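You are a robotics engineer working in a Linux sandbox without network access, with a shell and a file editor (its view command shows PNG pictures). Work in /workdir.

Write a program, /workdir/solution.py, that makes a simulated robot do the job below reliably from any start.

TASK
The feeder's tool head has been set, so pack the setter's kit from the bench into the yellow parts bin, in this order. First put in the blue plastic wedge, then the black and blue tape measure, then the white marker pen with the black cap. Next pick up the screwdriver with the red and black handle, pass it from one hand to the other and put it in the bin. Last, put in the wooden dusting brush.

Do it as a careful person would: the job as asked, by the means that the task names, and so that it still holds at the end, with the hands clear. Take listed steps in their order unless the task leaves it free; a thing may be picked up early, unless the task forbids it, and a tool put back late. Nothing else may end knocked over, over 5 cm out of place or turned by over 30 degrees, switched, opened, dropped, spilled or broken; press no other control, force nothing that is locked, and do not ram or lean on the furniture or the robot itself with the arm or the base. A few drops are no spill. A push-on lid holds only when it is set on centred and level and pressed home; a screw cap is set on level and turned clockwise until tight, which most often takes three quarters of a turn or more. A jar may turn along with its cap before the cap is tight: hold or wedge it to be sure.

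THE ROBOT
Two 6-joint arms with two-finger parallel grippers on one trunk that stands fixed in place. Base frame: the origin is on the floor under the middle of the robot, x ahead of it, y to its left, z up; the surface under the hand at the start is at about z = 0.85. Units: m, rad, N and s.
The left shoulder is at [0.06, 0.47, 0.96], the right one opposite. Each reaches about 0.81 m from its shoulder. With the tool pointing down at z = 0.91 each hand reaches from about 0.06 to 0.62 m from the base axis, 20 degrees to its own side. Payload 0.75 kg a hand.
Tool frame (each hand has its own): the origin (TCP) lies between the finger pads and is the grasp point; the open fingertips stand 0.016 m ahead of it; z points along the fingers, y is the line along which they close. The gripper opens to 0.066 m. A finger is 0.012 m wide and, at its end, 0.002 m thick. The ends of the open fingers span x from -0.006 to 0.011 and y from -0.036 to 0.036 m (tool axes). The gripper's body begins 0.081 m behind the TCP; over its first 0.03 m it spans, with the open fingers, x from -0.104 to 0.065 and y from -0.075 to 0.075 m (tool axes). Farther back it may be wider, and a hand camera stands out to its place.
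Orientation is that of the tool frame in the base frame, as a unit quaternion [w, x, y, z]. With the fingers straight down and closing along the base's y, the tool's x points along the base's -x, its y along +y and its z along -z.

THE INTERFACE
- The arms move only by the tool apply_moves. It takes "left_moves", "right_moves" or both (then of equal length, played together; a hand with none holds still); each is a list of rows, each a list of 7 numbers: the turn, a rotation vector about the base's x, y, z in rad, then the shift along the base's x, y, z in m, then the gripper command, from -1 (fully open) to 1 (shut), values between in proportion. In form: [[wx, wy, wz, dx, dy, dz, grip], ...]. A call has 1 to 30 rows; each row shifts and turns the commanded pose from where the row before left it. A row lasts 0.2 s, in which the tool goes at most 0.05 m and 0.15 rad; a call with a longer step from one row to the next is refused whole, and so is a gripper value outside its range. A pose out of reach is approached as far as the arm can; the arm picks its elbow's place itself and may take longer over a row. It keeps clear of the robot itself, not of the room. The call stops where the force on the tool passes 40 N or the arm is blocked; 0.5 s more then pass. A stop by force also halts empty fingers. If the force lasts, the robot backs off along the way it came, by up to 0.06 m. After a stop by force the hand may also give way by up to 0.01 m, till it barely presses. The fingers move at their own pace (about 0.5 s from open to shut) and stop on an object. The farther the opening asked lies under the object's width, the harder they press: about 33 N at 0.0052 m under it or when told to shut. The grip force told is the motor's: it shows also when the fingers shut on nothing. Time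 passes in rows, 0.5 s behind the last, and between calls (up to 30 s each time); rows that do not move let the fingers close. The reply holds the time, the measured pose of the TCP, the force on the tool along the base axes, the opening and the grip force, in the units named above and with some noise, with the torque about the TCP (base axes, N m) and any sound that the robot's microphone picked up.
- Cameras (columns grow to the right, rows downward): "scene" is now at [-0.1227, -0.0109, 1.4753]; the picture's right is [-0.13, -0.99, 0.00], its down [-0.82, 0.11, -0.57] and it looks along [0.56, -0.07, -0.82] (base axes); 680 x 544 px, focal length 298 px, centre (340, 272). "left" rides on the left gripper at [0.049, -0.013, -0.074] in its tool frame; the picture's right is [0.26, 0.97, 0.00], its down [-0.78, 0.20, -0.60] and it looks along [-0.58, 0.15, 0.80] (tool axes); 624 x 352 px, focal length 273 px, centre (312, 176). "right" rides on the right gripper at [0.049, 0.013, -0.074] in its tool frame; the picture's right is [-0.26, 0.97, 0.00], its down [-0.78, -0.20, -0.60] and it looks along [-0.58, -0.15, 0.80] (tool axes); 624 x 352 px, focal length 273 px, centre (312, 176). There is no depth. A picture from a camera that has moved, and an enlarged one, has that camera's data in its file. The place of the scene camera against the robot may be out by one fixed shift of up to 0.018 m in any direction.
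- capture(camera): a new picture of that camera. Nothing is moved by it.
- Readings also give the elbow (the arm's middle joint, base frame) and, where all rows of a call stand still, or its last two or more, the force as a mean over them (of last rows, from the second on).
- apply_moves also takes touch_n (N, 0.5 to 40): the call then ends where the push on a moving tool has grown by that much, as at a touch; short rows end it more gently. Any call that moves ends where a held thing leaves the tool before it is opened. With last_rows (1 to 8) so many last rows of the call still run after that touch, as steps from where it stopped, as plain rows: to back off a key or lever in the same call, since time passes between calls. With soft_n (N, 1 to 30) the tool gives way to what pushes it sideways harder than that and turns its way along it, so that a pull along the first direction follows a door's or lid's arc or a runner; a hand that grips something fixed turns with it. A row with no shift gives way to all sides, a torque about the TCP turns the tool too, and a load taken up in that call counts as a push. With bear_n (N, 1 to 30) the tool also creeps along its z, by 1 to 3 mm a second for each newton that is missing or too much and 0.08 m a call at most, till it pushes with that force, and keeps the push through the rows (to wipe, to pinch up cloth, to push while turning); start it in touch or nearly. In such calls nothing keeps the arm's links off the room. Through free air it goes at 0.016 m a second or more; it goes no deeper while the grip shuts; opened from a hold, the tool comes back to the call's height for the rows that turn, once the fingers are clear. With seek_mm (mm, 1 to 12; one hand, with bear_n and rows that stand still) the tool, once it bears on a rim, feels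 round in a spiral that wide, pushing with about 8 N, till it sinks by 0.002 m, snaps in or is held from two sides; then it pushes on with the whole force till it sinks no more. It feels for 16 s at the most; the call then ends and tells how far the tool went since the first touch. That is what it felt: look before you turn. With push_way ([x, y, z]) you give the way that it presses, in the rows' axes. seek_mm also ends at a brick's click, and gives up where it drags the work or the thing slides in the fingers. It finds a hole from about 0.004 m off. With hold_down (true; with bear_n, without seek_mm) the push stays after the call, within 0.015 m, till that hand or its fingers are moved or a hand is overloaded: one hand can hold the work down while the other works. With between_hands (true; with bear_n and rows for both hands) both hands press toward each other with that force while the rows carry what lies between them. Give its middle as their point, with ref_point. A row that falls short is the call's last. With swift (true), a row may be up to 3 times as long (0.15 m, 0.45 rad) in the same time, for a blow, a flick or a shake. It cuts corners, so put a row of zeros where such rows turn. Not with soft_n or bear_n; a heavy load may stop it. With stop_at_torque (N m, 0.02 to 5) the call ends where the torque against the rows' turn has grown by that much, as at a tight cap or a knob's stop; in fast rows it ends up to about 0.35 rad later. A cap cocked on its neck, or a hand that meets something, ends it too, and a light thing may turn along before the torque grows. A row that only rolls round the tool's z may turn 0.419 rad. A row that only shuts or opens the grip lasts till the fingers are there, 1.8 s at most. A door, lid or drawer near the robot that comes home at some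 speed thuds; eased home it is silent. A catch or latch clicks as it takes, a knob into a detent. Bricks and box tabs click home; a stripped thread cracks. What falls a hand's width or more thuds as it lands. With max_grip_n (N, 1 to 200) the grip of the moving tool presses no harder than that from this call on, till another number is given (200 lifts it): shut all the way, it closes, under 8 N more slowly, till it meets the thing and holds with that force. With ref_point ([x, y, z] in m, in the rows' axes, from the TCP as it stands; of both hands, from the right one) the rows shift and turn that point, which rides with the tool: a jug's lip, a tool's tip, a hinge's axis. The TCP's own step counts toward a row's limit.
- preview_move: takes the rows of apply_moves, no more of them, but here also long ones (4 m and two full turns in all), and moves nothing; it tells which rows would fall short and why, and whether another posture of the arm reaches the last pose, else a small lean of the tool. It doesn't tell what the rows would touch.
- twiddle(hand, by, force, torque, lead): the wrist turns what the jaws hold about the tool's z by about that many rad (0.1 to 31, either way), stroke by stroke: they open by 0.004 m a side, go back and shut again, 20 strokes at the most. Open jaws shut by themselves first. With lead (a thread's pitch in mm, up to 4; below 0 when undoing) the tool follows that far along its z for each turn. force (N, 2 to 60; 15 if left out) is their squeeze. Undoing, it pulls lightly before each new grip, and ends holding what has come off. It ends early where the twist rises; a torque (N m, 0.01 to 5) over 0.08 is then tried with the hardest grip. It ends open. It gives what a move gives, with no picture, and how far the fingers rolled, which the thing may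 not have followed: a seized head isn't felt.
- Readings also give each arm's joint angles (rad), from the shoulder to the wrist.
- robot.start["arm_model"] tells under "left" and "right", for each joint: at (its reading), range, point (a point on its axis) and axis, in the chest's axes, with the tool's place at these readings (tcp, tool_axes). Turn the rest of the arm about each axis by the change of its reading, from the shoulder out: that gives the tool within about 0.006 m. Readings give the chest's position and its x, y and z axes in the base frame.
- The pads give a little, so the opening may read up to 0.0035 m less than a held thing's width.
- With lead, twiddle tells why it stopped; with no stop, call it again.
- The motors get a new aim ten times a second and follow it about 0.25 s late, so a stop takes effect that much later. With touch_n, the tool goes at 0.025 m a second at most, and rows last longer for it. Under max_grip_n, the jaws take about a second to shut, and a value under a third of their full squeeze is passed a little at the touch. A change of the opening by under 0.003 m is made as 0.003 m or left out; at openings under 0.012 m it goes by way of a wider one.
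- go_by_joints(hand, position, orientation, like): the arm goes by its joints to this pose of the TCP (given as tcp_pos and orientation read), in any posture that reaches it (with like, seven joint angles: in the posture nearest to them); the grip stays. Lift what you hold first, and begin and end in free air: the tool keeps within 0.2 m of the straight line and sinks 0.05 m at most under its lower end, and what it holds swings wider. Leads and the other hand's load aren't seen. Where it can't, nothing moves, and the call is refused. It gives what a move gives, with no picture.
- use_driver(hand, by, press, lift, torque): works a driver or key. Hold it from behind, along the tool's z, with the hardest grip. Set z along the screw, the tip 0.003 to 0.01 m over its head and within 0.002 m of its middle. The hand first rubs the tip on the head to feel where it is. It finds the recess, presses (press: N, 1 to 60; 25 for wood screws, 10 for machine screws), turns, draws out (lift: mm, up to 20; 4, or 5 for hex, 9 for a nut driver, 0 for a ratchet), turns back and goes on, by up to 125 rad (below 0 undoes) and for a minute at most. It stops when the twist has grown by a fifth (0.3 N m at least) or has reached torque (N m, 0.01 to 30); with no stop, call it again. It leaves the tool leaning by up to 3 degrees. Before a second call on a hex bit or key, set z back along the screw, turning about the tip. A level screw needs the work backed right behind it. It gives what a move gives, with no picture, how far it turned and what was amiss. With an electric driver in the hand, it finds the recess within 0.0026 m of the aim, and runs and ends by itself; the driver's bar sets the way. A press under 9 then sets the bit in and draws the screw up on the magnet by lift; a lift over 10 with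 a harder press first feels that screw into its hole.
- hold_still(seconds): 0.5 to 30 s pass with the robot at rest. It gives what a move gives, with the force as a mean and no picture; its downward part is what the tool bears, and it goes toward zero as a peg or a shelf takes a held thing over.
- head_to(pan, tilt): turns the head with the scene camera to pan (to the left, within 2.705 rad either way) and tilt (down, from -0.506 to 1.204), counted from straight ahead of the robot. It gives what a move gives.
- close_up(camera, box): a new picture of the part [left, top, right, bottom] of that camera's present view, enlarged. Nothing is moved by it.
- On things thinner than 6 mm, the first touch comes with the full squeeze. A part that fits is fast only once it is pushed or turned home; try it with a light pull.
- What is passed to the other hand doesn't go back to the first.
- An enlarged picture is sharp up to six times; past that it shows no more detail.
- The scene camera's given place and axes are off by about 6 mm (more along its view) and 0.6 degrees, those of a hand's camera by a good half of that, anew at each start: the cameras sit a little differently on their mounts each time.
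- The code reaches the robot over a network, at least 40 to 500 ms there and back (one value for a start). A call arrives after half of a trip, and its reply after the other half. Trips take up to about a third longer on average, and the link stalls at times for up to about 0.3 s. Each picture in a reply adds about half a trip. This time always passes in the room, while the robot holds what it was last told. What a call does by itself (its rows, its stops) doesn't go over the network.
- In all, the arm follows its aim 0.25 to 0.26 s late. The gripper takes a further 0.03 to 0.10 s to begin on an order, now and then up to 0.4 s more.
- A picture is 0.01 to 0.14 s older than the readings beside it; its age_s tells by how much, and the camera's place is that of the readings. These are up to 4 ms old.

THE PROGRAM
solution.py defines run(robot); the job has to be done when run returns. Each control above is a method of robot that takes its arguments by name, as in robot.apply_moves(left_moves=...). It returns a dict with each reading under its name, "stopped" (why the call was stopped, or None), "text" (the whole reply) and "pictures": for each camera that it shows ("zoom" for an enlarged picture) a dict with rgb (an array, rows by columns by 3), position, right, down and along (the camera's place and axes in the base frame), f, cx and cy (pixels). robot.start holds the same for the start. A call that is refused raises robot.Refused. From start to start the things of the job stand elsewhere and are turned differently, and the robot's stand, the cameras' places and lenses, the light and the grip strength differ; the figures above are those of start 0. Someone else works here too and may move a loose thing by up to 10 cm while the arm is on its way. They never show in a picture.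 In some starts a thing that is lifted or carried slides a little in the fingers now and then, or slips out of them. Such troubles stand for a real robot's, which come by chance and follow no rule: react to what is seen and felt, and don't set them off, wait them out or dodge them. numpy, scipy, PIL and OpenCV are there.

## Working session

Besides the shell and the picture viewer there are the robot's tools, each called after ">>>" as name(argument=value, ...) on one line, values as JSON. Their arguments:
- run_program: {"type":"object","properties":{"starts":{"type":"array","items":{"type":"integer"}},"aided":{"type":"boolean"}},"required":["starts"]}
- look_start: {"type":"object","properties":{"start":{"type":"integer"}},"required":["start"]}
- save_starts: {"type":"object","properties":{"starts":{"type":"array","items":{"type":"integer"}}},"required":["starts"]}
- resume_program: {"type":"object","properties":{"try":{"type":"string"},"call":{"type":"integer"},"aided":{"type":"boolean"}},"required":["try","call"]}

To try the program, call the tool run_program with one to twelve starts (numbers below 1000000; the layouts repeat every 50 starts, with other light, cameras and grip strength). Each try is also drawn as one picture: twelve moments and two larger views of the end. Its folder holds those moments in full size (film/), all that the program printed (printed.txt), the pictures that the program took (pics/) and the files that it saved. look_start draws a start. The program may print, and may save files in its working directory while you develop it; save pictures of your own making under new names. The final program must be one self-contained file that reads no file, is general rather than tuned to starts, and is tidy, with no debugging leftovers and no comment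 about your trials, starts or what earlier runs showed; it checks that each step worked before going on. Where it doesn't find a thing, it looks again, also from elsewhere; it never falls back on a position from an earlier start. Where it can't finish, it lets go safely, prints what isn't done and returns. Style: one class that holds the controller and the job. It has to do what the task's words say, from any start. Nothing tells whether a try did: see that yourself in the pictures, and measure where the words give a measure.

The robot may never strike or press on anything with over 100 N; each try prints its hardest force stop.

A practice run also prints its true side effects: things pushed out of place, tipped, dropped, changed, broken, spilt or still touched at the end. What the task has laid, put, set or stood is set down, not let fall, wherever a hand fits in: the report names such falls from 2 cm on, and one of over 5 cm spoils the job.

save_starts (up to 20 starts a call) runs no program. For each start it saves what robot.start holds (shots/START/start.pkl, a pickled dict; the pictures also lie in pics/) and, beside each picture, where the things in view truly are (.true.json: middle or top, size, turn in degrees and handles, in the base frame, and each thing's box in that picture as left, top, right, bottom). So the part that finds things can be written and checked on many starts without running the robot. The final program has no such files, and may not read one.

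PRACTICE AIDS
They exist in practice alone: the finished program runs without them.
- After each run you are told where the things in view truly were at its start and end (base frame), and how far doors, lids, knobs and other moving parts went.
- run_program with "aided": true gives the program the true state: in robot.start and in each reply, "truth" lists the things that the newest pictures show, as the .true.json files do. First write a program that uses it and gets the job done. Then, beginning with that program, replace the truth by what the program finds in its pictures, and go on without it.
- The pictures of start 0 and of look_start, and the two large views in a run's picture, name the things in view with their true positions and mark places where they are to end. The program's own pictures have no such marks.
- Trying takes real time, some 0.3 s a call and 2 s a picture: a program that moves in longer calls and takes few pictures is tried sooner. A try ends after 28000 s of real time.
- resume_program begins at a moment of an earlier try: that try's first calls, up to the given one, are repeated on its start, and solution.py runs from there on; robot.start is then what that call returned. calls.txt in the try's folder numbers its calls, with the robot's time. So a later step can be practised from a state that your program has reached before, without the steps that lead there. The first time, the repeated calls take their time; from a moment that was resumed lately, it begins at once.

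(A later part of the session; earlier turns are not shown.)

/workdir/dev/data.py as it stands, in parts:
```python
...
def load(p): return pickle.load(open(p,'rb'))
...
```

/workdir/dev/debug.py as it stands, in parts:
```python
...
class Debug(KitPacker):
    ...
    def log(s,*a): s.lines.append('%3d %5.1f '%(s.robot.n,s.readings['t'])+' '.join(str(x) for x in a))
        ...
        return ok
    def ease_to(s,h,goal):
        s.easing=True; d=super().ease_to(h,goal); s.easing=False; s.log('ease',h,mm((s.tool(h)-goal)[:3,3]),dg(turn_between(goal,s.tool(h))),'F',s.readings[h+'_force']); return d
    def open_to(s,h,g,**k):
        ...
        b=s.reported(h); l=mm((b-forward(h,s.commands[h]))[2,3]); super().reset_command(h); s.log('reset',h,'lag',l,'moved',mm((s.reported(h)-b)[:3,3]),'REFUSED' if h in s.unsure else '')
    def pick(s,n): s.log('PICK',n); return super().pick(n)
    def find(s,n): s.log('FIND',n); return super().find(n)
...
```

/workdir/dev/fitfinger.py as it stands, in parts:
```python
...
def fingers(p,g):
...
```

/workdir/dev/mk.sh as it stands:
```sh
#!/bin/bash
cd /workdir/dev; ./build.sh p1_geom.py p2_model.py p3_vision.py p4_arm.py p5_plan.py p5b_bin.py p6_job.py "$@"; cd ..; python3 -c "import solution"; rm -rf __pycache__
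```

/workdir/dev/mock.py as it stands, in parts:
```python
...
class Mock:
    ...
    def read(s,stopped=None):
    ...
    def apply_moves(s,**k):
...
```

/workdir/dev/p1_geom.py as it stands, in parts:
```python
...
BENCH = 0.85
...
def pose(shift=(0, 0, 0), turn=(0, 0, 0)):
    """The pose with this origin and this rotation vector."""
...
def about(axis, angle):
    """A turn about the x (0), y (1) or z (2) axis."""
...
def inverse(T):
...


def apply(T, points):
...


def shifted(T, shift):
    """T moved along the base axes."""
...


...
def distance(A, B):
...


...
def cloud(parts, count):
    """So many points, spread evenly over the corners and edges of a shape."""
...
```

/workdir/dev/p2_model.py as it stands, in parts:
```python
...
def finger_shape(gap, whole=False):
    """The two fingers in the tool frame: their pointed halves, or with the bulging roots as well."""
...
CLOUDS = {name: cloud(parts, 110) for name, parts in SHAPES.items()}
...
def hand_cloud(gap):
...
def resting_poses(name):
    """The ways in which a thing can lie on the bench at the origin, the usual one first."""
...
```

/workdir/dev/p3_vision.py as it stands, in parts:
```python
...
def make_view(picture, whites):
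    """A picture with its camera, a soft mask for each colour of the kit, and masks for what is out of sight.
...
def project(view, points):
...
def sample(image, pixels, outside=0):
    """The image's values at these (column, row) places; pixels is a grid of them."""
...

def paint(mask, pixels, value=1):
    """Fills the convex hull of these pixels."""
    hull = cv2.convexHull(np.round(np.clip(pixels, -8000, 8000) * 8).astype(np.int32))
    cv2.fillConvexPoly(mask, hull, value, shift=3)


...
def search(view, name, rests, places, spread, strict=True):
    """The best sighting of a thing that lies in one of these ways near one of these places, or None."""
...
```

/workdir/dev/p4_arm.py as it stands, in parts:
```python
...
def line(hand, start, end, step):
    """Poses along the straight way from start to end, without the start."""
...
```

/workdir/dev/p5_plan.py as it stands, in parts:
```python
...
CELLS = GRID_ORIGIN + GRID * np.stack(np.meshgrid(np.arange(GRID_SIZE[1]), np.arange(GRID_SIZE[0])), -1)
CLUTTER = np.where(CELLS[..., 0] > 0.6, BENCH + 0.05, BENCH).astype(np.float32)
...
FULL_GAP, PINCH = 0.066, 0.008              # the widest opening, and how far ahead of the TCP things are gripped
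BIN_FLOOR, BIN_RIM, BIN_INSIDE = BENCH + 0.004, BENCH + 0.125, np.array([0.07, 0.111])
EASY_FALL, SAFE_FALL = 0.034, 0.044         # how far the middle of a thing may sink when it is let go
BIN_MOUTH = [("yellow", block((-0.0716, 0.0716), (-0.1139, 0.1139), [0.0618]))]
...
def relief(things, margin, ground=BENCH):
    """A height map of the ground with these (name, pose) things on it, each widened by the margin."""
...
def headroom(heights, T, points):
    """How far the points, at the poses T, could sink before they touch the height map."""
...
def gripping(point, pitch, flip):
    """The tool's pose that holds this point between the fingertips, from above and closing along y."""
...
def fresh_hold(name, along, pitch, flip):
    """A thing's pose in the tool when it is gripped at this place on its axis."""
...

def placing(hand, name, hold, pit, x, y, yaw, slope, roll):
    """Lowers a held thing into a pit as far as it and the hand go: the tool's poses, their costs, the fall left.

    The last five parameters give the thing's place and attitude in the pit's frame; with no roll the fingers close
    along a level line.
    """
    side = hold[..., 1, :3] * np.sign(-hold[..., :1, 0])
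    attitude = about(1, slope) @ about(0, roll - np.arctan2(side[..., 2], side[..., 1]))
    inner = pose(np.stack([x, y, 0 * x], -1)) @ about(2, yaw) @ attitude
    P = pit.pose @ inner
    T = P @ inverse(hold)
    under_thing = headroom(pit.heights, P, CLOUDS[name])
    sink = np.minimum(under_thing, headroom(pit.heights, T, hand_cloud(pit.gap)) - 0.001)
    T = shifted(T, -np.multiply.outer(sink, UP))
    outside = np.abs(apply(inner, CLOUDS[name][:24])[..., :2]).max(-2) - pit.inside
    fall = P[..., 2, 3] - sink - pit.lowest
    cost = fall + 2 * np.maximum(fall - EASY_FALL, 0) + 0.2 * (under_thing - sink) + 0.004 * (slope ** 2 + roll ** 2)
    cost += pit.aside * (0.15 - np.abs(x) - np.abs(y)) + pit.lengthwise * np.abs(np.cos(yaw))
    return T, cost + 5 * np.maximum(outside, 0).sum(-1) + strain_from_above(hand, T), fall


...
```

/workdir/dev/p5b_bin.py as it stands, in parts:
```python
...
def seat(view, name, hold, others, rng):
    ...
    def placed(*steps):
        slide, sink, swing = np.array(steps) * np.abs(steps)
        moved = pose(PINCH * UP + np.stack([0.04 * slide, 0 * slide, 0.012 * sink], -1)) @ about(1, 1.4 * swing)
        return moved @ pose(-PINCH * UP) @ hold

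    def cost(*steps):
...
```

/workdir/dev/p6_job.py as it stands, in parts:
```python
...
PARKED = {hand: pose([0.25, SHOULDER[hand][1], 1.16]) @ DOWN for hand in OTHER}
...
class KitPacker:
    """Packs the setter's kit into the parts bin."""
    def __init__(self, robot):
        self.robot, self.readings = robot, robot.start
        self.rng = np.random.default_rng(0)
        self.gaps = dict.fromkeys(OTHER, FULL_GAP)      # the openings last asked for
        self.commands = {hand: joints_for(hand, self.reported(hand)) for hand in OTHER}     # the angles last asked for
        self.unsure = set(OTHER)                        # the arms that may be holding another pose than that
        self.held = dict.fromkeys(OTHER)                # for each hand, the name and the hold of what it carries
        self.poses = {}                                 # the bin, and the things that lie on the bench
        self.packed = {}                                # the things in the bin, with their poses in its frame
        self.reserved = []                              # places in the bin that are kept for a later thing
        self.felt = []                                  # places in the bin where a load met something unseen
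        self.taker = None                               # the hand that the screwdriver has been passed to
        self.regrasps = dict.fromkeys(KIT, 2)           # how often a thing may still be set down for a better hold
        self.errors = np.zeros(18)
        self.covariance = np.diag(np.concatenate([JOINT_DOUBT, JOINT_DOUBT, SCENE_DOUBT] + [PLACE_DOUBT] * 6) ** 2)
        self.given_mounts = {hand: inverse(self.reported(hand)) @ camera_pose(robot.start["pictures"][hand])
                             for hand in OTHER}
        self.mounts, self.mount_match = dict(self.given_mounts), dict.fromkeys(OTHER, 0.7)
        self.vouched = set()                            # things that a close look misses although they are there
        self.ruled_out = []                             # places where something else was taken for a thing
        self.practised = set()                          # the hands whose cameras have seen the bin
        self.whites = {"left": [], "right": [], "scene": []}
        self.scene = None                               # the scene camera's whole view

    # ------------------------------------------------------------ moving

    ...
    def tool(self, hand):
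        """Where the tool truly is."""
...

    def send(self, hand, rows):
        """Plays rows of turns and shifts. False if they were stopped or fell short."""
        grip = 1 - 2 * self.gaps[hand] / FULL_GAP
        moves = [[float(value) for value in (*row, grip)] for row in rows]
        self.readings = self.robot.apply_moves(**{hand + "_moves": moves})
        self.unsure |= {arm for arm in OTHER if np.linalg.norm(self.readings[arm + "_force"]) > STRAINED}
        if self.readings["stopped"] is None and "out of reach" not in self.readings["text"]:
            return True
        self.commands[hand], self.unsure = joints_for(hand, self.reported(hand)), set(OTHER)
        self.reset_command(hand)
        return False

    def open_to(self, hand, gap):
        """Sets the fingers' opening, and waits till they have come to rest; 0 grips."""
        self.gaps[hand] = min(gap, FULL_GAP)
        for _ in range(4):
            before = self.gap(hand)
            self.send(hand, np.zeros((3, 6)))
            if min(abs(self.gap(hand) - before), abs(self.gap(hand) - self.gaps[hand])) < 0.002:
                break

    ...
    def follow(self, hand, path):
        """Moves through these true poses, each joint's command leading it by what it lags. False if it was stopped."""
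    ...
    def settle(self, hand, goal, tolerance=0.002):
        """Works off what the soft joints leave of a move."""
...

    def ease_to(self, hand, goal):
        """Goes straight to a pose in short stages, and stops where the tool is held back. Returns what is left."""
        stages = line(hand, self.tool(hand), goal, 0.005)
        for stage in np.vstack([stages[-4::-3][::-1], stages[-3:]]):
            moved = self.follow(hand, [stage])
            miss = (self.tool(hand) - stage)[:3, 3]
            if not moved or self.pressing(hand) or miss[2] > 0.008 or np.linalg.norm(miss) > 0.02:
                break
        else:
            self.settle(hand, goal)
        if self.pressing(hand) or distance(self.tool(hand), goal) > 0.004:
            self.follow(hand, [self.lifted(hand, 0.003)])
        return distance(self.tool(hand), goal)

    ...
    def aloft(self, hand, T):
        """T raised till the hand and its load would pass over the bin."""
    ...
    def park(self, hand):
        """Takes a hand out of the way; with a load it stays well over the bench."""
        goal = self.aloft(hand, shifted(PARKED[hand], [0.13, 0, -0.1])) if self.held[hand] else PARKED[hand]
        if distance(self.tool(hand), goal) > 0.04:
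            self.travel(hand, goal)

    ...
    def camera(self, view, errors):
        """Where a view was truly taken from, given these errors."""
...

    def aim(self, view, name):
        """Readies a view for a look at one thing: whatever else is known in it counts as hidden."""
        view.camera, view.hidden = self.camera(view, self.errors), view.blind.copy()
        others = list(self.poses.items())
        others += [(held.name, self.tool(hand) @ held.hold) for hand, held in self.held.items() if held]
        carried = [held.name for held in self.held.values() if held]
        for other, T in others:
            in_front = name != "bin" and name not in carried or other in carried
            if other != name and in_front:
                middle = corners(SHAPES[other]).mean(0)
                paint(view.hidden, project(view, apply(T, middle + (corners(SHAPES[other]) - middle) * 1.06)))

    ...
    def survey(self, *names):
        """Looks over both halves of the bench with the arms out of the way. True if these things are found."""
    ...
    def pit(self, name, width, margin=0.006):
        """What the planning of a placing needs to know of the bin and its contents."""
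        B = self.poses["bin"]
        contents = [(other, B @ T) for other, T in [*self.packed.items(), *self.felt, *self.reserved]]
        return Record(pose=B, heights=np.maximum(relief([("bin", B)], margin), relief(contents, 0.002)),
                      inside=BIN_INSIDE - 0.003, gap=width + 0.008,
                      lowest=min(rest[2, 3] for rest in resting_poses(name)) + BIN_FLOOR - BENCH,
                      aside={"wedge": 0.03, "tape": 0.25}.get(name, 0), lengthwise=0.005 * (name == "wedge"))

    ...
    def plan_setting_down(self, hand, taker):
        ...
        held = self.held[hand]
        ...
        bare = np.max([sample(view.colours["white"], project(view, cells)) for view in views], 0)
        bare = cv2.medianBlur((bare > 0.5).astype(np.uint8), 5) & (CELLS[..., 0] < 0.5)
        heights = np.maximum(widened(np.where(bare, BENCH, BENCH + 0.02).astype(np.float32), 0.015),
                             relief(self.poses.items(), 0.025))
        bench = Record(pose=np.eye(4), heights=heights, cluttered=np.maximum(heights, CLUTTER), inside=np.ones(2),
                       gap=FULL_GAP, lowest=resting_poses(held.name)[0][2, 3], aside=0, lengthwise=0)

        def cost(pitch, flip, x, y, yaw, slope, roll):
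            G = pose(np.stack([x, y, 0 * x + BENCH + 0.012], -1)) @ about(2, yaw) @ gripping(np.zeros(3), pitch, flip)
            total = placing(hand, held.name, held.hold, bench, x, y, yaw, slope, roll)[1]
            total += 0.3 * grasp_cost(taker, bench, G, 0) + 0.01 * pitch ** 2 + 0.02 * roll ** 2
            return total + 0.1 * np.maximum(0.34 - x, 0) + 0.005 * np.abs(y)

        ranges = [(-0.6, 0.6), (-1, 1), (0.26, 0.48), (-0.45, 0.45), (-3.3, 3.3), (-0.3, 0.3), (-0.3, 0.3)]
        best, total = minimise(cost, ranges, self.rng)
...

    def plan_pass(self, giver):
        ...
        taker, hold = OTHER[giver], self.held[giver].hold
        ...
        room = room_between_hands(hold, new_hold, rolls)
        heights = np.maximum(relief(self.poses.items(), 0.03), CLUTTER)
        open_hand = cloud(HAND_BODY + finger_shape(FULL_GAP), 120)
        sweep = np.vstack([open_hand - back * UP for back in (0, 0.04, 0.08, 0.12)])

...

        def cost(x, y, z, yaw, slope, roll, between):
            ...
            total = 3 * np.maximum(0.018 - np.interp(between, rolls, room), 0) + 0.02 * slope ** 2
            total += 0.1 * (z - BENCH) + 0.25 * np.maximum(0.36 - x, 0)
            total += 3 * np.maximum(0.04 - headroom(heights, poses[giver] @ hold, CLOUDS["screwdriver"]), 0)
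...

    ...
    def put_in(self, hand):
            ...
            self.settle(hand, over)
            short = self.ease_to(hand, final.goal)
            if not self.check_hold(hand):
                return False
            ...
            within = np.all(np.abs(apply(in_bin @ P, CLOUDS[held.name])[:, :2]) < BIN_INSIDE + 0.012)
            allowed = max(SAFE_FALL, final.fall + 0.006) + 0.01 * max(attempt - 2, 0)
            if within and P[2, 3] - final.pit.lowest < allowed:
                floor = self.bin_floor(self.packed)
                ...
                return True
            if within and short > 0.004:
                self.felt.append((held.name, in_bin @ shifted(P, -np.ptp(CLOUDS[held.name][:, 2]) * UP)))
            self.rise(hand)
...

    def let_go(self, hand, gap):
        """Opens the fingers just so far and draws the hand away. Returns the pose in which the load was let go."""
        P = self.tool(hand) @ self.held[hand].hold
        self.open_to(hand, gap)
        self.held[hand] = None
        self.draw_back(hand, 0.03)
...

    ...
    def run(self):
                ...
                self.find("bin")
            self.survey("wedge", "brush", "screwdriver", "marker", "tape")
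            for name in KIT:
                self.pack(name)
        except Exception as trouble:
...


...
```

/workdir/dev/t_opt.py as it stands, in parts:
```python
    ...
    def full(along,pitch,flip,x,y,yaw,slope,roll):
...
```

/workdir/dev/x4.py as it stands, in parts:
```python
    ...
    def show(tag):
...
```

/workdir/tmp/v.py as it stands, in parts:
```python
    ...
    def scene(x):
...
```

```bash
cd /workdir/dev; cat > t_rim.py <<'E'
import sys,pickle,glob,re
from p6_job import *
np.set_printoptions(precision=3,suppress=True,linewidth=170)
binpts=cloud(SHAPES['bin'],1500)
dense=lambda parts:[cloud([p],400) for p in parts]
names=['rail','motor','cam','cam2','wrist']
BODY=dense(HAND_BODY)
for d in [x for a in sys.argv[1:] for x in sorted(glob.glob('/workdir/runs/%s*'%a))]:
    L=open(d+'/log.txt').read().splitlines(); V=pickle.load(open(d+'/log.pkl','rb'))
    for i,l in enumerate(L):
        m=re.search(r' ease (\w+) \[(.*?)\]',l)
        if not m or int(m[2].split()[-1])<5: continue
        n=int(l.split()[0]); r=[v for v in V if v['n']>n][0]; h=m[1]
        if h not in r['held']: continue
        T=r['tools'][h]; B=r['poses']['bin']; tb=r['truth'].get('bin')
        if np.linalg.norm((T-B)[:2,3])>0.14: continue
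        out=[]
        parts=list(zip(names,BODY))+[('finger',np.vstack(dense(finger_shape(r['gap'][h],True))))]
        H=relief([('bin',B)],0.0); H2=relief([('bin',B)],0.006)
        for nm,p in parts:
            w=apply(T,p); rim=apply(B,binpts); rim=rim[rim[:,2]>BIN_RIM-0.004]
            dd,k=cKDTree(rim).query(w); j=dd.argmin()
            out.append((dd[j],'%s %d@%s'%(nm,dd[j]*1000,(p[j]*1000).round().astype(int))))
        nm,hold=r['held'][h]; pts=apply(inverse(B)@T@hold,CLOUDS[nm])
        print(d[-12:],n,h,nm,'short',m[2],'|',*[o[1] for o in sorted(out)[:2]],'| thing wall',((BIN_INSIDE-np.abs(pts[:,:2]).max(0))*1000).round(),'low %d'%((pts[:,2].min()+B[2,3]-BIN_FLOOR)*1000))
E
python3 t_rim.py 029 031 032 036 038
```

```text
/029_start20 184 right tape short 0 2 5 | cam2 2@[ -72   22 -100] motor 10@[ -60   18 -100] | thing wall [6. 6.] low 5
/029_start20 368 left screwdriver short -1 -2 11 | rail 7@[-27  56 -78] finger 12@[ 28  44 -51] | thing wall [24. 19.] low 11
/029_start21 116 right tape short 1 2 5 | rail 7@[-18 -75 -77] finger 14@[ 28  45 -55] | thing wall [30. 18.] low 4
/029_start21 295 left brush short  2 -1 11 | finger 15@[-24 -44 -42] rail 25@[ 21  75 -77] | thing wall [25. 12.] low 18
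/029_start23 57 left wedge short 0 0 6 | rail 6@[-18  62 -77] finger 17@[ -7  46 -64] | thing wall [42.  8.] low 9
/029_start23 154 left tape short  5 -1 24 | finger 15@[-29  45 -47] rail 22@[-18 -75 -77] | thing wall [28. 19.] low 24
/029_start23 209 left marker short  1 -2  7 | rail 8@[-27 -58 -78] cam2 10@[-85 -18 -92] | thing wall [25. 44.] low 8
/029_start24 405 right brush short -1 -1 14 | finger 13@[-29 -47 -47] rail 19@[-12  75 -77] | thing wall [19.  6.] low 28
/029_start25 118 right tape short 1 1 6 | cam2 4@[-75 -22 -98] rail 8@[-24  68 -77] | thing wall [ 9. 35.] low 6
/029_start25 245 left screwdriver short  2  0 14 | rail 9@[ 10  75 -77] finger 15@[ 28  44 -55] | thing wall [21.  7.] low 15
/029_start25 335 right brush short 1 0 8 | finger 10@[-29 -46 -47] rail 21@[  2  75 -77] | thing wall [ 9. 14.] low 6
/031_start28 301 left brush short 0 0 6 | rail 9@[ 16  75 -77] finger 14@[-20 -41 -35] | thing wall [ 6. 14.] low 7
/031_start30 57 left wedge short  1 -1  7 | rail 5@[ 16 -75 -77] finger 17@[ 11  47 -61] | thing wall [48. 16.] low 9
/036_start35 97 right wedge short 1 0 6 | rail 6@[-24  68 -77] finger 19@[ 26  46 -61] | thing wall [43. 10.] low 3
/036_start35 281 left screwdriver short -1  1  5 | rail 5@[ 21  56 -77] finger 12@[  0  41 -66] | thing wall [41. 13.] low 4
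/036_start77 108 right tape short 0 0 5 | finger 9@[-29 -45 -58] rail 10@[-34  36 -79] | thing wall [ 7. 11.] low 4
/036_start81 139 right tape short  -1  -1 119 | finger 39@[-2 18 16] cam 46@[ 65  25 -68] | thing wall [ 6. 13.] low 123
/036_start84 175 left marker short 1 0 5 | rail 5@[ 21  56 -77] finger 21@[ 24  36 -64] | thing wall [21. 17.] low 4
038_start159 252 right marker short 2 1 5 | rail 6@[-18  62 -77] cam2 23@[-83  22 -93] | thing wall [45. 15.] low 14
038_start159 329 left screwdriver short  0  1 10 | rail 9@[ 10 -75 -77] cam 11@[ 62 -25 -68] | thing wall [ 9. 34.] low 9
038_start159 355 left screwdriver short  1  1 12 | rail 7@[ 16 -75 -77] cam 11@[ 59 -25 -68] | thing wall [16. 13.] low 10
038_start160 118 right tape short 1 1 7 | rail 10@[-35 -34 -79] finger 15@[-29  21 -54] | thing wall [11. 12.] low 6
038_start160 296 left brush short 0 0 7 | finger 11@[-29  47 -55] cam2 20@[-98 -22 -92] | thing wall [ 7. 44.] low 13
038_start162 260 left screwdriver short  2 -2  9 | rail 10@[ -7  75 -77] finger 16@[ 26 -44 -61] | thing wall [ 8. 12.] low 17
038_start164 321 left screwdriver short -3 -1 10 | rail 9@[ 18 -62 -77] finger 10@[-25 -43 -62] | thing wall [34. 20.] low 10
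038_start168 94 right wedge short 1 0 5 | rail 4@[-21 -62 -77] finger 18@[ 20 -45 -66] | thing wall [43. 14.] low 4
038_start169 288 left screwdriver short 1 0 7 | rail 7@[ 18 -62 -77] finger 17@[ 26 -44 -61] | thing wall [22.  9.] low 7
```

```bash
cd /workdir/dev; sed -e 's/if not m or int(m\[2\].split()\[-1\])<5: continue/if not m or int(m[2].split()[-1])>=5: continue/' t_rim.py > t_rim2.py; python3 t_rim2.py 029 031 032 036 038 | python3 -c "
import sys,re,collections
D=collections.defaultdict(list)
for l in sys.stdin:
    for n,d,p in re.findall(r'(\w+) (\d+)@\[(.*?)\]',l): D[n].append((int(d),int(re.search(r'short (.*?)\|',l)[1].split()[-1]),p))
for n,v in D.items():
    print(n,sorted(collections.Counter(x[0] for x in v if x[0]<14).items()))
print(sorted((x[0],x[1],' '.join(x[2].split())) for x in D['rail'] if x[0]<=5))
"
```

```text
rail [(1, 4), (2, 3), (3, 9), (4, 8), (5, 4), (6, 2), (7, 4), (8, 2), (11, 1)]
cam [(3, 2), (4, 1), (5, 2), (6, 1), (9, 1), (10, 1), (11, 1), (12, 1), (13, 1)]
cam2 [(1, 1), (2, 2), (3, 2), (4, 2), (6, 1), (7, 3), (9, 1)]
finger [(5, 1), (11, 2), (12, 1), (13, 2)]
motor [(1, 1), (2, 1), (3, 2), (13, 1)]
[(1, -2, '24 60 -78'), (1, -1, '23 -62 -78'), (1, 0, '-32 41 -100'), (1, 0, '-36 25 -79'), (2, 0, '23 -62 -78'), (2, 1, '21 -75 -77'), (2, 2, '18 -62 -77'), (3, -1, '-18 -75 -77'), (3, -1, '-22 -73 -77'), (3, -1, '21 75 -81'), (3, 0, '-25 -64 -78'), (3, 0, '21 75 -88'), (3, 1, '-19 75 -77'), (3, 1, '22 -71 -77'), (3, 2, '-18 62 -77'), (3, 2, '23 -62 -78'), (4, 0, '21 -56 -77'), (4, 1, '-12 75 -77'), (4, 1, '21 75 -77'), (4, 2, '-25 -64 -78'), (4, 2, '22 -68 -77'), (4, 2, '23 64 -78'), (4, 3, '-21 -69 -77'), (4, 3, '18 -62 -77'), (5, 0, '-21 -75 -88'), (5, 3, '-12 75 -77'), (5, 3, '-25 -64 -78'), (5, 4, '23 64 -78')]Traceback (most recent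 call last):
  File "/workdir/dev/t_rim2.py", line 13, in <module>
    n=int(l.split()[0]); r=[v for v in V if v['n']>n][0]; h=m[1]
                           ~~~~~~~~~~~~~~~~~~~~~~~~~~^^^
IndexError: list index out of range
```

```bash
cd /workdir/dev; cat > ed.py <<'E'
def sub(path, pairs):
    s=open(path).read()
    for a,b in pairs:
        assert s.count(a)==1,(s.count(a),a)
        s=s.replace(a,b)
    open(path,'w').write(s)
E
python3 - <<'E'
from ed import sub
sub('p5_plan.py',[
('''EASY_FALL, SAFE_FALL = 0.034, 0.044 ''','''EASY_FALL, SAFE_FALL = 0.034, 0.039 '''),
('''def placing(hand, name''','''def swung(hold, angle):
    """A thing's pose in the tool once it has swung about the line between the fingertips."""
    return pose(PINCH * UP) @ about(1, angle) @ pose(-PINCH * UP) @ hold


def placing(hand, name'''),
('''    along a level line.
    """
    side = hold[..., 1, :3] * np.sign(-hold[..., :1, 0])
    attitude = about(1, slope) @ about(0, roll - np.arctan2(side[..., 2], side[..., 1]))
    inner = pose(np.stack([x, y, 0 * x], -1)) @ about(2, yaw) @ attitude
    P = pit.pose @ inner
    T = P @ inverse(hold)
    under_thing = headroom(pit.heights, P, CLOUDS[name])
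    sink = np.minimum(under_thing, headroom(pit.heights, T, hand_cloud(pit.gap)) - 0.001)
    T = shifted(T, -np.multiply.outer(sink, UP))
    outside = np.abs(apply(inner, CLOUDS[name][:24])[..., :2]).max(-2) - pit.inside
''','''    along a level line. A thing that goes in aslant comes down steeper than that, so that its lower end is sure to
    touch and to swing up a little between the fingers.
    """
    way = np.sign(-hold[..., 0, 0])
    attitude = about(1, slope) @ about(0, roll - np.arctan2(way * hold[..., 1, 2], way * hold[..., 1, 1]))
    P = pit.pose @ pose(np.stack([x, y, 0 * x], -1)) @ about(2, yaw) @ attitude
    T = P @ inverse(swung(hold, -0.25 * way * slope))
    under_thing = headroom(pit.heights, P, CLOUDS[name])
    sink = np.minimum(under_thing, headroom(pit.heights, T, hand_cloud(pit.gap)) - pit.play)
    outside = np.abs(apply(inverse(pit.pose) @ T @ hold, CLOUDS[name][:24])[..., :2]).max(-2) - pit.inside
    T = shifted(T, -np.multiply.outer(sink, UP))
'''),
])
sub('p5b_bin.py',[
('''        moved = pose(PINCH * UP + np.stack([0.04 * slide, 0 * slide, 0.012 * sink], -1)) @ about(1, 1.4 * swing)
        return moved @ pose(-PINCH * UP) @ hold
''','''        return shifted(swung(hold, 1.4 * swing), np.stack([0.04 * slide, 0 * slide, 0.012 * sink], -1))
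''')])
sub('p6_job.py',[
('''    def send(self, hand, rows):''','''    def send(self, hand, rows, **options):'''),
('''apply_moves(**{hand + "_moves": moves})''','''apply_moves(**{hand + "_moves": moves}, **options)'''),
('''    def open_to(self, hand, gap):
        """Sets the fingers' opening, and waits till they have come to rest; 0 grips."""''',
'''    def open_to(self, hand, gap, force=200):
        """Sets the fingers' opening, and waits till they have come to rest; 0 grips, with this force at most."""'''),
('''            self.send(hand, np.zeros((3, 6)))''','''            self.send(hand, np.zeros((3, 6)), max_grip_n=force)'''),
('''    def ease_to(self, hand, goal):
        """Goes straight to a pose in short stages, and stops where the tool is held back. Returns what is left."""
        stages''','''    def feel_to(self, hand, goal):
        """Goes straight to a pose in short stages. False if the tool is held back on the way."""
        stages'''),
('''                break
        else:
            self.settle(hand, goal)
        if self.pressing''','''                return False
        return True

    def ease_to(self, hand, goal):
        """Goes to a pose near or on something, without leaning on it. Returns what is left of the way."""
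        if self.feel_to(hand, goal):
            self.settle(hand, goal)
        if self.pressing'''),
('''                      inside=BIN_INSIDE - 0.003, gap=width + 0.008,
''','''                      inside=BIN_INSIDE - 0.005, gap=width + 0.008, play=0.001 + 8 * (margin - 0.006),
'''),
('''            short = self.ease_to(hand, final.goal)
''','''            self.feel_to(hand, final.goal)
            self.follow(hand, [self.tool(hand)])
            short = distance(self.tool(hand), final.goal)
'''),
('''            allowed = max(SAFE_FALL, final.fall + 0.006) + 0.01 * max(attempt - 2, 0)
''','''            allowed = max(SAFE_FALL, final.fall + 0.01 if short < 0.008 else 0) + 0.01 * max(attempt - 2, 0)
'''),
('''            if within and short > 0.004:
''','''            if within and short > 0.016:
'''),
('''        """Opens the fingers just so far and draws the hand away. Returns the pose in which the load was let go."""
        P = self.tool(hand) @ self.held[hand].hold
        self.open_to(hand, gap)
''','''        """Loosens the grip so that the load settles, opens just so far and draws away. Returns the load's last pose."""
        P = self.tool(hand) @ self.held[hand].hold
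        self.open_to(hand, 0, force=3)
        self.open_to(hand, gap, force=3)
'''),
# the bench's edge
('''        self.scene = None                               # the scene camera's whole view
''','''        self.scene = None                               # the scene camera's whole view
        self.edge = None                                # the x of the bench's near edge
'''),
('''        goal = self.aloft(hand, shifted(PARKED[hand], [0.13, 0, -0.1])) if self.held[hand] else PARKED[hand]
''','''        goal = PARKED[hand]
        if self.held[hand]:
            goal = self.aloft(hand, shifted(goal, [self.edge + 0.16 - goal[0, 3], 0, -0.1]))
'''),
('''        bare = cv2.medianBlur((bare > 0.5).astype(np.uint8), 5) & (CELLS[..., 0] < 0.5)
''','''        bare = cv2.medianBlur((bare > 0.5).astype(np.uint8), 5)
'''),
('''        bench = Record(pose=np.eye(4), heights=heights, cluttered=np.maximum(heights, CLUTTER), inside=np.ones(2),
                       gap=FULL_GAP, lowest=resting_poses(held.name)[0][2, 3], aside=0, lengthwise=0)
''','''        bench = Record(pose=pose([self.edge + 0.155, 0, 0]), inside=np.array([0.125, 0.52]), heights=heights,
                       cluttered=np.maximum(heights, CLUTTER), gap=FULL_GAP, play=0.001,
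                       lowest=resting_poses(held.name)[0][2, 3], aside=0, lengthwise=0)
'''),
('''            G = pose(np.stack([x, y, 0 * x + BENCH + 0.012], -1)) @ about(2, yaw) @ gripping(np.zeros(3), pitch, flip)
''','''            spot = bench.pose @ pose(np.stack([x, y, 0 * x + BENCH + 0.012], -1)) @ about(2, yaw)
            G = spot @ gripping(np.zeros(3), pitch, flip)
'''),
('''0.1 * np.maximum(0.34 - x, 0) + 0.005''','''0.1 * np.maximum(-0.035 - x, 0) + 0.005'''),
('''(0.26, 0.48), (-0.45, 0.45)''','''(-0.095, 0.1), (-0.45, 0.45)'''),
('''0.25 * np.maximum(0.36 - x, 0)''','''0.25 * np.maximum(max(self.edge + 0.1, 0.36) - x, 0)'''),
('''            self.survey("wedge", "brush", "screwdriver", "marker", "tape")
''','''            self.survey("wedge", "brush", "screwdriver", "marker", "tape")
            self.edge = bench_edge(self.scene)
'''),
])
sub('p3_vision.py',[
('''def paint(mask''','''def bench_edge(view):
    """The x of the bench top's near edge: a little beyond where its pale front begins to show."""
    xs, ys = np.arange(0.06, 0.52, 0.004), np.arange(-0.5, 0.5, 0.01)
    cells = np.dstack([*np.meshgrid(xs, ys), np.full((len(ys), len(xs)), BENCH)])
    pale = sample(view.colours["white"], project(view, cells)).mean(0)
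    return xs[10 + np.correlate(pale, np.repeat([-1, 1], 10)).argmax()] + 0.015


def paint(mask''')])
sub('debug.py',[
('''    def ease_to(s,h,goal):
        s.easing=True; d=super().ease_to(h,goal); s.easing=False; s.log(''','''    def feel_to(s,h,goal):
        s.easing=True; d=super().feel_to(h,goal); s.easing=False; s.log('''),
("s.log('PICK',n);","s.log('PICK',n,'edge %.3f'%s.edge);"),
])
E
cat > t_edge2.py <<'E'
import sys,pickle,glob
from p6_job import *
for d in sorted(glob.glob('/workdir/runs/03[168]_*')+glob.glob('/workdir/runs/029_*')):
    V=pickle.load(open(d+'/log.pkl','rb')); r=V[0]; p=dict(r['pic']); p['rgb']=cv2.imdecode(p['rgb'],1)[...,::-1]
    print('%.3f'%bench_edge(make_view(p,[])),end=' ')
E
python3 t_edge2.py; sed -n 1,200p mock.py | head -30 | cut -c1-160
```

```text
0.295 0.251 0.319 0.307 0.311 0.191 0.259 0.267 0.319 0.259 0.255 0.315 0.255 0.303 0.231 0.207 0.239 0.211 0.303 0.315 0.251 0.271 0.287 0.207 0.251 0.243 0.215 0.363 0.239 0.207 0.215 0.215 0.271 0.311 0.255 0.267 """mock.py layout [slip=name:nth] [move=name:dx:dy:call] : kinematic stand-in for the robot"""
import sys,os,pickle,json,glob
sys.path.insert(0,'/workdir'); sys.dont_write_bytecode=True
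import solution as S
from solution import *
from common import truth,true_pose
LONG={v:k for k,v in S.SHORT.items()}
COL=dict(yellow=(220,185,60),blue=(50,100,190),case=(35,35,40),dark=(30,30,30),white=(235,235,235),red=(180,50,50),steel=(130,130,130),wood=(195,150,105))
DRAW=dict(SHAPES); DRAW['tape']=SHAPES['tape'][:1]+[('blue',SHAPES['tape'][1][1]+[0,y,0]*np.array(1)*0) for y in(0,)]+[('blue',SHAPES['tape'][2][1])]
def layout(s):
    T={}
    for f in glob.glob(f'/workdir/shots/{s}/**/*.true.json',recursive=True): T.update(truth(json.load(open(f))))
    return {n:true_pose(n,t) for n,t in T.items()}
class Mock:
    class Refused(Exception): pass
    def __init__(s,n,opts):
        st=pickle.load(open(f'/workdir/shots/{n}/start.pkl','rb')); s.W=layout(n); s.opts=opts
        for k,v in dict(tape=(.4,-.25),marker=(.35,.3),screwdriver=(.38,-.38),brush=(.52,.3),wedge=(.42,.2)).items():
            if k not in s.W: s.W[k]=pose([*v,0])@resting_poses(k)[0]
        if 'bin' in opts: x,y,a=map(float,opts['bin'].split(':')); s.W['bin']=pose([x,y,0],[0,0,np.radians(a)])@resting_poses('bin')[0]
        s.cmd={}; s.T={}; s.g={}; s.mount={}; s.hold={}; s.t=0; s.n=0; s.carry={}; s.inbin=[]; s.notes=[]
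        for h in OTHER:
            w,x,y,z=st[h+'_orientation']; s.T[h]=s.cmd[h]=pose(st[h+'_tcp_pos'],Rotation.from_quat([x,y,z,w]).as_rotvec()); s.g[h]=.066
            s.mount[h]=inverse(s.T[h])@camera_pose(st['pictures'][h]); s.hold[h]=None
        a=.85; s.scene=camera_pose(dict(position=[-.11,0,1.48],right=[0,-1,0],down=[-np.sin(a),0,-np.cos(a)],along=[np.cos(a),0,-np.sin(a)]))
        s.start=s.read(); s.start['pictures']={h:s.pic(h) for h in OTHER}
    def read(s,stopped=None):
        r=dict(t=s.t,stopped=stopped,text='',pictures={})
        for h in OTHER:
            x,y,z,w=Rotation.from_matrix(s.T[h][:3,:3]).as_quat()
```

```bash
cd /workdir/dev; python3 - <<'E'
from ed import sub
s=open('p3_vision.py').read(); a=s.index('def bench_edge'); b=s.index('def paint(mask'); open('p3_vision.py','w').write(s[:a]+s[b:])
sub('p6_job.py',[
('''        self.edge = None                                # the x of the bench's near edge
''',''),
('''            self.edge = bench_edge(self.scene)
''',''),
('[self.edge + 0.16 - goal','[self.bench_edge() + 0.16 - goal'),
('''        bench = Record(pose=pose([self.edge + 0.155, 0, 0]), inside=np.array([0.125, 0.52]), heights=heights,
                       cluttered=np.maximum(heights, CLUTTER), gap=FULL_GAP, play=0.001,
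''','''        bench = Record(pose=pose([self.bench_edge() + 0.155, 0, 0]), inside=np.array([0.125, 0.52]), heights=heights,
                       cluttered=np.maximum(heights, CLUTTER), gap=FULL_GAP, play=0.001,
'''),
('''0.25 * np.maximum(max(self.edge + 0.1, 0.36) - x, 0)''','''0.25 * np.maximum(nearest - x, 0)'''),
('''        heights = np.maximum(relief(self.poses.items(), 0.03), CLUTTER)
''','''        heights, nearest = np.maximum(relief(self.poses.items(), 0.03), CLUTTER), max(self.bench_edge() + 0.1, 0.36)
'''),
('''    def aim(self, view, name):''','''    def bench_edge(self):
        """The x of the bench top's near edge: a little beyond where its pale front begins to show."""
        self.scene.camera = self.camera(self.scene, self.errors)
        xs, ys = np.arange(0.06, 0.52, 0.004), np.arange(-0.5, 0.5, 0.01)
        cells = np.dstack([*np.meshgrid(xs, ys), np.full((len(ys), len(xs)), BENCH)])
        pale = sample(self.scene.colours["white"], project(self.scene, cells)).mean(0)
        return xs[10 + np.correlate(pale, np.repeat([-1, 1], 10)).argmax()] + 0.018

    def aim(self, view, name):'''),
])
sub('debug.py',[("'edge %.3f'%s.edge","'edge %.3f'%s.bench_edge()")])
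E
cat > t_edge2.py <<'E'
import sys,pickle,glob
from p6_job import *
out=[]
for d in sorted(glob.glob('/workdir/runs/03[168]_*')+glob.glob('/workdir/runs/029_*')):
    V=pickle.load(open(d+'/log.pkl','rb')); r=V[0]; p=dict(r['pic']); p['rgb']=cv2.imdecode(p['rgb'],1)[...,::-1]
    k=KitPacker.__new__(KitPacker); k.scene=make_view(p,[]); k.scene.source='scene'; k.scene.given=k.scene.camera; k.errors=[v for v in V if v['held']][0]['errors']
    out.append('%.3f'%k.bench_edge())
print(*sorted(out))
E
python3 t_edge2.py; grep -n "def apply_moves" -A3 mock.py | cut -c1-200; ./mk.sh debug.py; awk 'length>120{print FILENAME": "FNR": "length}' p[1-6]*.py
python3 - <<'E'
import sys; sys.path.insert(0,'/workdir/dev')
from p6_job import *
pit=Record(pose=pose([0.45,0,0.912]),heights=relief([('bin',pose([0.45,0,0.912]))],0.006),inside=BIN_INSIDE-0.005,gap=0.04,play=0.001,lowest=0.869,aside=0,lengthwise=0)
for flip in (-1,1):
  for slope in (0.5,-0.2):
    h=fresh_hold('screwdriver',-0.06,-0.2,flip); T,c,f=placing('left','screwdriver',h,pit,*np.array([[0,0,1.57,slope,0.3]]).T)
    P=T[0]@h; print(flip,slope,'unyielded slope %.2f'%-np.arcsin(P[2,0]),'low %.3f'%(apply(P,CLOUDS['screwdriver'])[:,2].min()-BIN_FLOOR),f)
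E
```

```text
73:    def apply_moves(s,**k):
74-        (key,rows),=k.items(); h=key[:-6]; s.n+=1; assert 1<=len(rows)<=30
75-        if 'move' in s.opts:
76-            n,dx,dy,c=s.opts['move'].split(':')
-1 0.5 unyielded slope 0.62 low 0.000 [0.05104938]
-1 -0.2 unyielded slope -0.25 low 0.066 [0.08715752]
1 0.5 unyielded slope 0.62 low -0.004 [0.04651883]
1 -0.2 unyielded slope -0.25 low 0.067 [0.08758166]Traceback (most recent call last):
  File "/workdir/dev/t_edge2.py", line 6, in <module>
    k=KitPacker.__new__(KitPacker); k.scene=make_view(p,[]); k.scene.source='scene'; k.scene.given=k.scene.camera; k.errors=[v for v in V if v['held']][0]['errors']
                                                                                                                            ~~~~~~~~~~~~~~~~~~~~~~~~~~~^^^
IndexError: list index out of range
```

```bash
cd /workdir/dev; sed -i "s/\[v for v in V if v\['held'\]\]\[0\]/([v for v in V if v['held']]+V[-1:])[0]/" t_edge2.py; python3 t_edge2.py
```

```text
0.202 0.206 0.206 0.206 0.210 0.210 0.210 0.214 0.218 0.250 0.250 0.250 0.254 0.254 0.254 0.254 0.254 0.258 0.258 0.262 0.262 0.262 0.262 0.266 0.294 0.302 0.306 0.306 0.306 0.310 0.310 0.310 0.310 0.310 0.310 0.354
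```

>>> run_program(starts=[161,164,174,177,182,170,159,163], aided=true)

```text
start 161: the program ran to its end; ended at 510 s after 362 calls; force stops 0; side effects: none; picture: runs/044_start161/film.png
truly, at the start (base frame, m): pile wedge middle [0.528, 0.279, 0.861], turned 160.0 degrees; parts bin middle [0.428, -0.086, 0.912], turned -7.0 degrees; tape measure middle [0.415, -0.302, 0.883], turned -89.0 degrees; marker pen middle [0.428, 0.16, 0.859], turned -135.0 degrees; cross screwdriver middle [0.583, -0.318, 0.865], turned 100.0 degrees; dusting brush middle [0.676, 0.278, 0.873], turned -59.0 degrees
truly, at the end (base frame, m): pile wedge middle [0.427, -0.05, 0.865], turned -63.0 degrees; parts bin middle [0.428, -0.086, 0.912], turned -7.0 degrees; tape measure middle [0.389, -0.165, 0.887], turned -5.0 degrees; marker pen middle [0.416, -0.114, 0.862], turned -38.0 degrees; cross screwdriver middle [0.416, -0.081, 0.883], turned 121.0 degrees; dusting brush middle [0.469, -0.057, 0.901], turned 91.0 degrees
packed 5 pick 5 lost 0 setdown 3 stop: 0 cpu 82

start 164: the program ran to its end; ended at 716 s after 388 calls; force stops 0; side effects: pile wedge was let fall 2 cm into its place; marker pen was let fall 3 cm into its place; picture: runs/044_start164/film.png
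truly, at the start (base frame, m): pile wedge middle [0.4, 0.379, 0.861], turned 167.0 degrees; parts bin middle [0.465, -0.076, 0.912], turned -27.0 degrees; tape measure middle [0.301, -0.321, 0.883], turned 149.0 degrees; marker pen middle [0.416, 0.175, 0.859], turned -8.0 degrees; cross screwdriver middle [0.418, -0.441, 0.865], turned -114.0 degrees; dusting brush middle [0.525, 0.207, 0.873], turned -91.0 degrees; pile ticket middle [0.53, -0.3, 0.85], its own corners [[0.49, -0.238, 0.85], [0.494, -0.365, 0.85], [0.57, -0.362, 0.851], [0.566, -0.235, 0.85]], 100% lying open
truly, at the end (base frame, m): parts bin middle [0.466, -0.076, 0.912], turned -27.0 degrees; tape measure middle [0.399, -0.139, 0.887], turned -28.0 degrees; marker pen middle [0.514, 0.016, 0.866], turned -28.0 degrees; cross screwdriver middle [0.468, -0.066, 0.879], turned -155.0 degrees; dusting brush middle [0.45, -0.124, 0.895], turned -69.0 degrees; pile ticket middle [0.53, -0.45, 0.85], its own corners [[0.495, -0.385, 0.85], [0.489, -0.512, 0.85], [0.565, -0.516, 0.85], [0.571, -0.389, 0.851]], 100% lying open
packed 5 pick 7 lost 0 setdown 2 stop: 0 cpu 89

start 174: the program ran to its end; ended at 705 s after 424 calls; force stops 0; side effects: pile wedge was let fall 2 cm into its place; picture: runs/044_start174/film.png
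truly, at the start (base frame, m): pile wedge middle [0.477, 0.384, 0.861], turned 116.0 degrees; parts bin middle [0.563, -0.051, 0.912], turned -6.0 degrees; tape measure middle [0.363, -0.165, 0.883], turned 26.0 degrees; marker pen middle [0.527, 0.233, 0.859], turned -116.0 degrees; cross screwdriver middle [0.52, -0.315, 0.865], turned -66.0 degrees; dusting brush middle [0.634, 0.317, 0.873], turned -97.0 degrees
truly, at the end (base frame, m): parts bin middle [0.563, -0.05, 0.912], turned -5.0 degrees; tape measure middle [0.584, -0.123, 0.887], turned -8.0 degrees; marker pen middle [0.556, -0.04, 0.877], turned 49.0 degrees; dusting brush middle [0.565, -0.064, 0.9], turned -139.0 degrees
packed 5 pick 8 lost 0 setdown 3 stop: 0 cpu 98

start 177: the program ran to its end; ended at 687 s after 423 calls; force stops 0; side effects: pile wedge was let fall 2 cm into its place; picture: runs/044_start177/film.png
truly, at the start (base frame, m): pile wedge middle [0.434, 0.116, 0.861], turned 84.0 degrees; parts bin middle [0.527, -0.09, 0.912], turned -68.0 degrees; tape measure middle [0.307, -0.352, 0.883], turned -76.0 degrees; marker pen middle [0.33, 0.373, 0.859], turned 96.0 degrees; cross screwdriver middle [0.505, -0.332, 0.865], turned 85.0 degrees; dusting brush middle [0.581, 0.293, 0.873], turned 79.0 degrees
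truly, at the end (base frame, m): pile wedge middle [0.506, -0.104, 0.865], turned -24.0 degrees; parts bin middle [0.527, -0.09, 0.912], turned -68.0 degrees; tape measure middle [0.461, -0.151, 0.887], turned 116.0 degrees; marker pen middle [0.494, -0.095, 0.874], turned -29.0 degrees; cross screwdriver middle [0.491, -0.076, 0.891], turned 39.0 degrees; dusting brush middle [0.573, -0.064, 0.892], turned -31.0 degrees
packed 5 pick 9 lost 0 setdown 3 stop: 0 cpu 99

start 182: the program ran to its end; ended at 934 s after 670 calls; force stops 0; side effects: pile wedge was let fall 3 cm into its place; picture: runs/044_start182/film.png
truly, at the start (base frame, m): pile wedge middle [0.452, 0.36, 0.861], turned 156.0 degrees; parts bin middle [0.603, -0.039, 0.912], turned 19.0 degrees; tape measure middle [0.481, -0.293, 0.883], turned -122.0 degrees; marker pen middle [0.472, 0.212, 0.859], turned 111.0 degrees; cross screwdriver middle [0.55, -0.3, 0.865], turned -90.0 degrees; dusting brush middle [0.649, 0.221, 0.873], turned 98.0 degrees
truly, at the end (base frame, m): parts bin middle [0.558, -0.061, 0.912], turned 33.0 degrees; tape measure middle [0.606, -0.124, 0.887], turned -147.0 degrees; marker pen middle [0.545, -0.08, 0.881], turned 164.0 degrees; cross screwdriver middle [0.535, -0.028, 0.885], turned 85.0 degrees; dusting brush middle [0.571, -0.035, 0.9], turned -84.0 degrees
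packed 5 pick 14 lost 1 setdown 6 stop: 3 cpu 145

start 170: the program ran to its end; ended at 756 s after 418 calls; force stops 0; side effects: marker pen was let fall 3 cm into its place; cross screwdriver was let fall 3 cm into its place; picture: runs/044_start170/film.png
truly, at the start (base frame, m): pile wedge middle [0.51, 0.334, 0.861], turned -90.0 degrees; parts bin middle [0.525, -0.025, 0.912], turned 122.0 degrees; tape measure middle [0.366, -0.312, 0.883], turned -17.0 degrees; marker pen middle [0.359, 0.356, 0.859], turned -166.0 degrees; cross screwdriver middle [0.55, -0.3, 0.865], turned -90.0 degrees; dusting brush middle [0.69, 0.402, 0.873], turned -179.0 degrees
truly, at the end (base frame, m): pile wedge middle [0.502, -0.042, 0.865], turned -155.0 degrees; parts bin middle [0.52, -0.02, 0.912], turned 120.0 degrees; tape measure middle [0.555, 0.037, 0.872], turned 121.0 degrees; marker pen middle [0.544, -0.004, 0.866], turned 161.0 degrees; cross screwdriver middle [0.546, -0.054, 0.871], turned 38.0 degrees; dusting brush middle [0.517, -0.032, 0.899], turned 10.0 degrees
packed 5 pick 8 lost 0 setdown 3 stop: 0 cpu 91

start 159: the program ran to its end; ended at 805 s after 524 calls; force stops 0; side effects: pile wedge was let fall 3 cm into its place; picture: runs/044_start159/film.png
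truly, at the start (base frame, m): pile wedge middle [0.512, 0.211, 0.861], turned -99.0 degrees; parts bin middle [0.512, -0.066, 0.912], turned 102.0 degrees; tape measure middle [0.411, -0.39, 0.883], turned -4.0 degrees; marker pen middle [0.378, 0.325, 0.859], turned 78.0 degrees; cross screwdriver middle [0.513, -0.309, 0.865], turned -93.0 degrees; dusting brush middle [0.553, 0.345, 0.873], turned -32.0 degrees
truly, at the end (base frame, m): pile wedge middle [0.499, -0.074, 0.865], turned 47.0 degrees; parts bin middle [0.509, -0.063, 0.912], turned 101.0 degrees; tape measure middle [0.577, -0.08, 0.87], turned -78.0 degrees; marker pen middle [0.457, -0.094, 0.868], turned -29.0 degrees; cross screwdriver middle [0.515, -0.059, 0.882], turned 43.0 degrees; dusting brush middle [0.478, -0.031, 0.892], turned 15.0 degrees
packed 5 pick 12 lost 1 setdown 5 stop: 1 cpu 119

start 163: the program ran to its end; ended at 631 s after 426 calls; force stops 0; side effects: none; picture: runs/044_start163/film.png
truly, at the start (base frame, m): pile wedge middle [0.368, 0.326, 0.861], turned 141.0 degrees; parts bin middle [0.502, -0.08, 0.912], turned -23.0 degrees; tape measure middle [0.268, -0.301, 0.883], turned -79.0 degrees; marker pen middle [0.348, 0.186, 0.859], turned 1.0 degrees; cross screwdriver middle [0.405, -0.338, 0.865], turned -125.0 degrees; dusting brush middle [0.551, 0.183, 0.873], turned -83.0 degrees
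truly, at the end (base frame, m): pile wedge middle [0.506, -0.052, 0.865], turned 19.0 degrees; parts bin middle [0.5, -0.075, 0.912], turned -22.0 degrees; tape measure middle [0.501, -0.159, 0.887], turned -26.0 degrees; marker pen middle [0.491, -0.1, 0.863], turned 177.0 degrees; cross screwdriver middle [0.508, -0.093, 0.874], turned -141.0 degrees; dusting brush middle [0.467, -0.031, 0.886], turned -113.0 degrees; pile ticket middle [0.53, -0.5, 0.85], its own corners [[0.495, -0.435, 0.85], [0.489, -0.562, 0.85], [0.565, -0.566, 0.85], [0.571, -0.439, 0.851]], 100% lying open; pile ticket middle [0.53, -0.35, 0.85], its own corners [[0.49, -0.288, 0.85], [0.494, -0.415, 0.85], [0.57, -0.412, 0.851], [0.566, -0.285, 0.85]], 100% lying open
truly, parts that move: right separator foot knob turns from 0 (shut) to 180 (open) degrees: 0 at the start, 0 to 0 on the way, 0 at the end
packed 5 pick 9 lost 0 setdown 3 stop: 0 cpu 95
```

```bash
cd /workdir; grep -h "RELEASE\|INSPECT\|LOST\|stop:\|text:\|PICK\|ease .* -\?[0-9]\+ \+\([5-9]\|[1-9][0-9]\+\)\] \[" runs/044_start182/log.txt | sed 's/wed\[.*|//' | cut -c1-120; python3 - <<'E'
import pickle
for r in ('044_start182','031_start32','044_start170'):
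    V=pickle.load(open('/workdir/runs/%s/log.pkl'%r,'rb')); last=None
    for v in V:
        b=v['truth'].get('bin')
        if b and (last is None or abs(b['centre'][0]-last[0])+abs(b['centre'][1]-last[1])>0.004): last=b['centre']; print(r,v['n'],b['centre'],b['yaw'])
E
```

```text
  8   9.1 PICK wedge edge 0.302
 43  88.3 RELEASE wedge lowest -4 middle 4 balance 4
 48  94.1 PICK wedge edge 0.306
 75 141.4    stop: stopped in row 3 (right hand): the held thing left the tool; the commanded pose is now the
 76 143.3    stop: stopped (right hand): the held thing left the tool; the commanded pose is now the measured
 77 144.8 LOST right
 81 150.9 PICK wedge edge 0.302
125 203.0 RELEASE wedge lowest -5 middle 45 balance 56
140 238.5 INSPECT wedge True  fell -14 tilt 8
140 238.5 PICK tape edge 0.302
144 248.8 PICK tape edge 0.302
171 284.2 RELEASE tape lowest -2 middle 12 balance 12
176 290.3 PICK tape edge 0.302
201 317.8 ease right [-3 -2 93] [  6.2 -10.2   2.7] F [-2.7, -2.3, 0.7]
218 335.4 RELEASE tape lowest -2 middle 13 balance 13
223 341.8 PICK tape edge 0.302
263 378.9 RELEASE tape lowest 3 middle 26 balance 26
278 414.7 INSPECT tape True  fell 7 tilt 1
278 414.7 PICK marker edge 0.302
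305 452.2 RELEASE marker lowest -3 middle -3 balance -3
310 457.9 PICK marker edge 0.302
329 482.2    stop: stopped in row 5 (right hand): the held thing left the tool; the commanded pose is now the
334 495.0 PICK marker edge 0.302
372 545.8 ease right [2 0 9] [ 0.6 -0.7 -0.3] F [-0.3, -1.1, 5.5]
398 568.1 ease right [ 1  0 10] [ 0.9 -0.9 -0.3] F [-2.5, -0.7, 7.1]
414 589.6 RELEASE marker lowest -5 middle 1 balance 1
419 595.6 PICK marker edge 0.302
458 637.5 ease right [ 2 -1  9] [ 0.5 -0.6 -0.3] F [-19.5, -13.5, 1.6]
461 638.3 RELEASE marker lowest -6 middle 36 balance 36
476 674.0 INSPECT marker True  fell 24 tilt 105
476 674.0 PICK screwdriver edge 0.302
535 757.0 ease left [ 2  0 59] [-5.7 -6.5  2.1] F [-20.1, 14.4, 1.5]
567 782.1 RELEASE screwdriver lowest 1 middle 48 balance 69
581 808.6 INSPECT screwdriver True  fell 29 tilt 92
581 808.6 PICK brush edge 0.302
612 852.9 RELEASE brush lowest -5 middle 1 balance 1
617 858.5 PICK brush edge 0.302
652 900.2 ease right [ 0 -1  5] [ 0.3 -0.4 -0.2] F [-12.7, -10.8, 2.8]
655 901.0 RELEASE brush lowest 14 middle 40 balance 40
670 933.6 INSPECT brush True  fell 12 tilt 23
044_start182 6 [0.603, -0.039, 0.912] 19.0
044_start182 537 [0.558, -0.061, 0.912] 33.0
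031_start32 6 [0.603, -0.039, 0.912] 19.0
044_start170 6 [0.525, -0.025, 0.912] 122.0
044_start170 239 [0.52, -0.019, 0.912] 120.0
```

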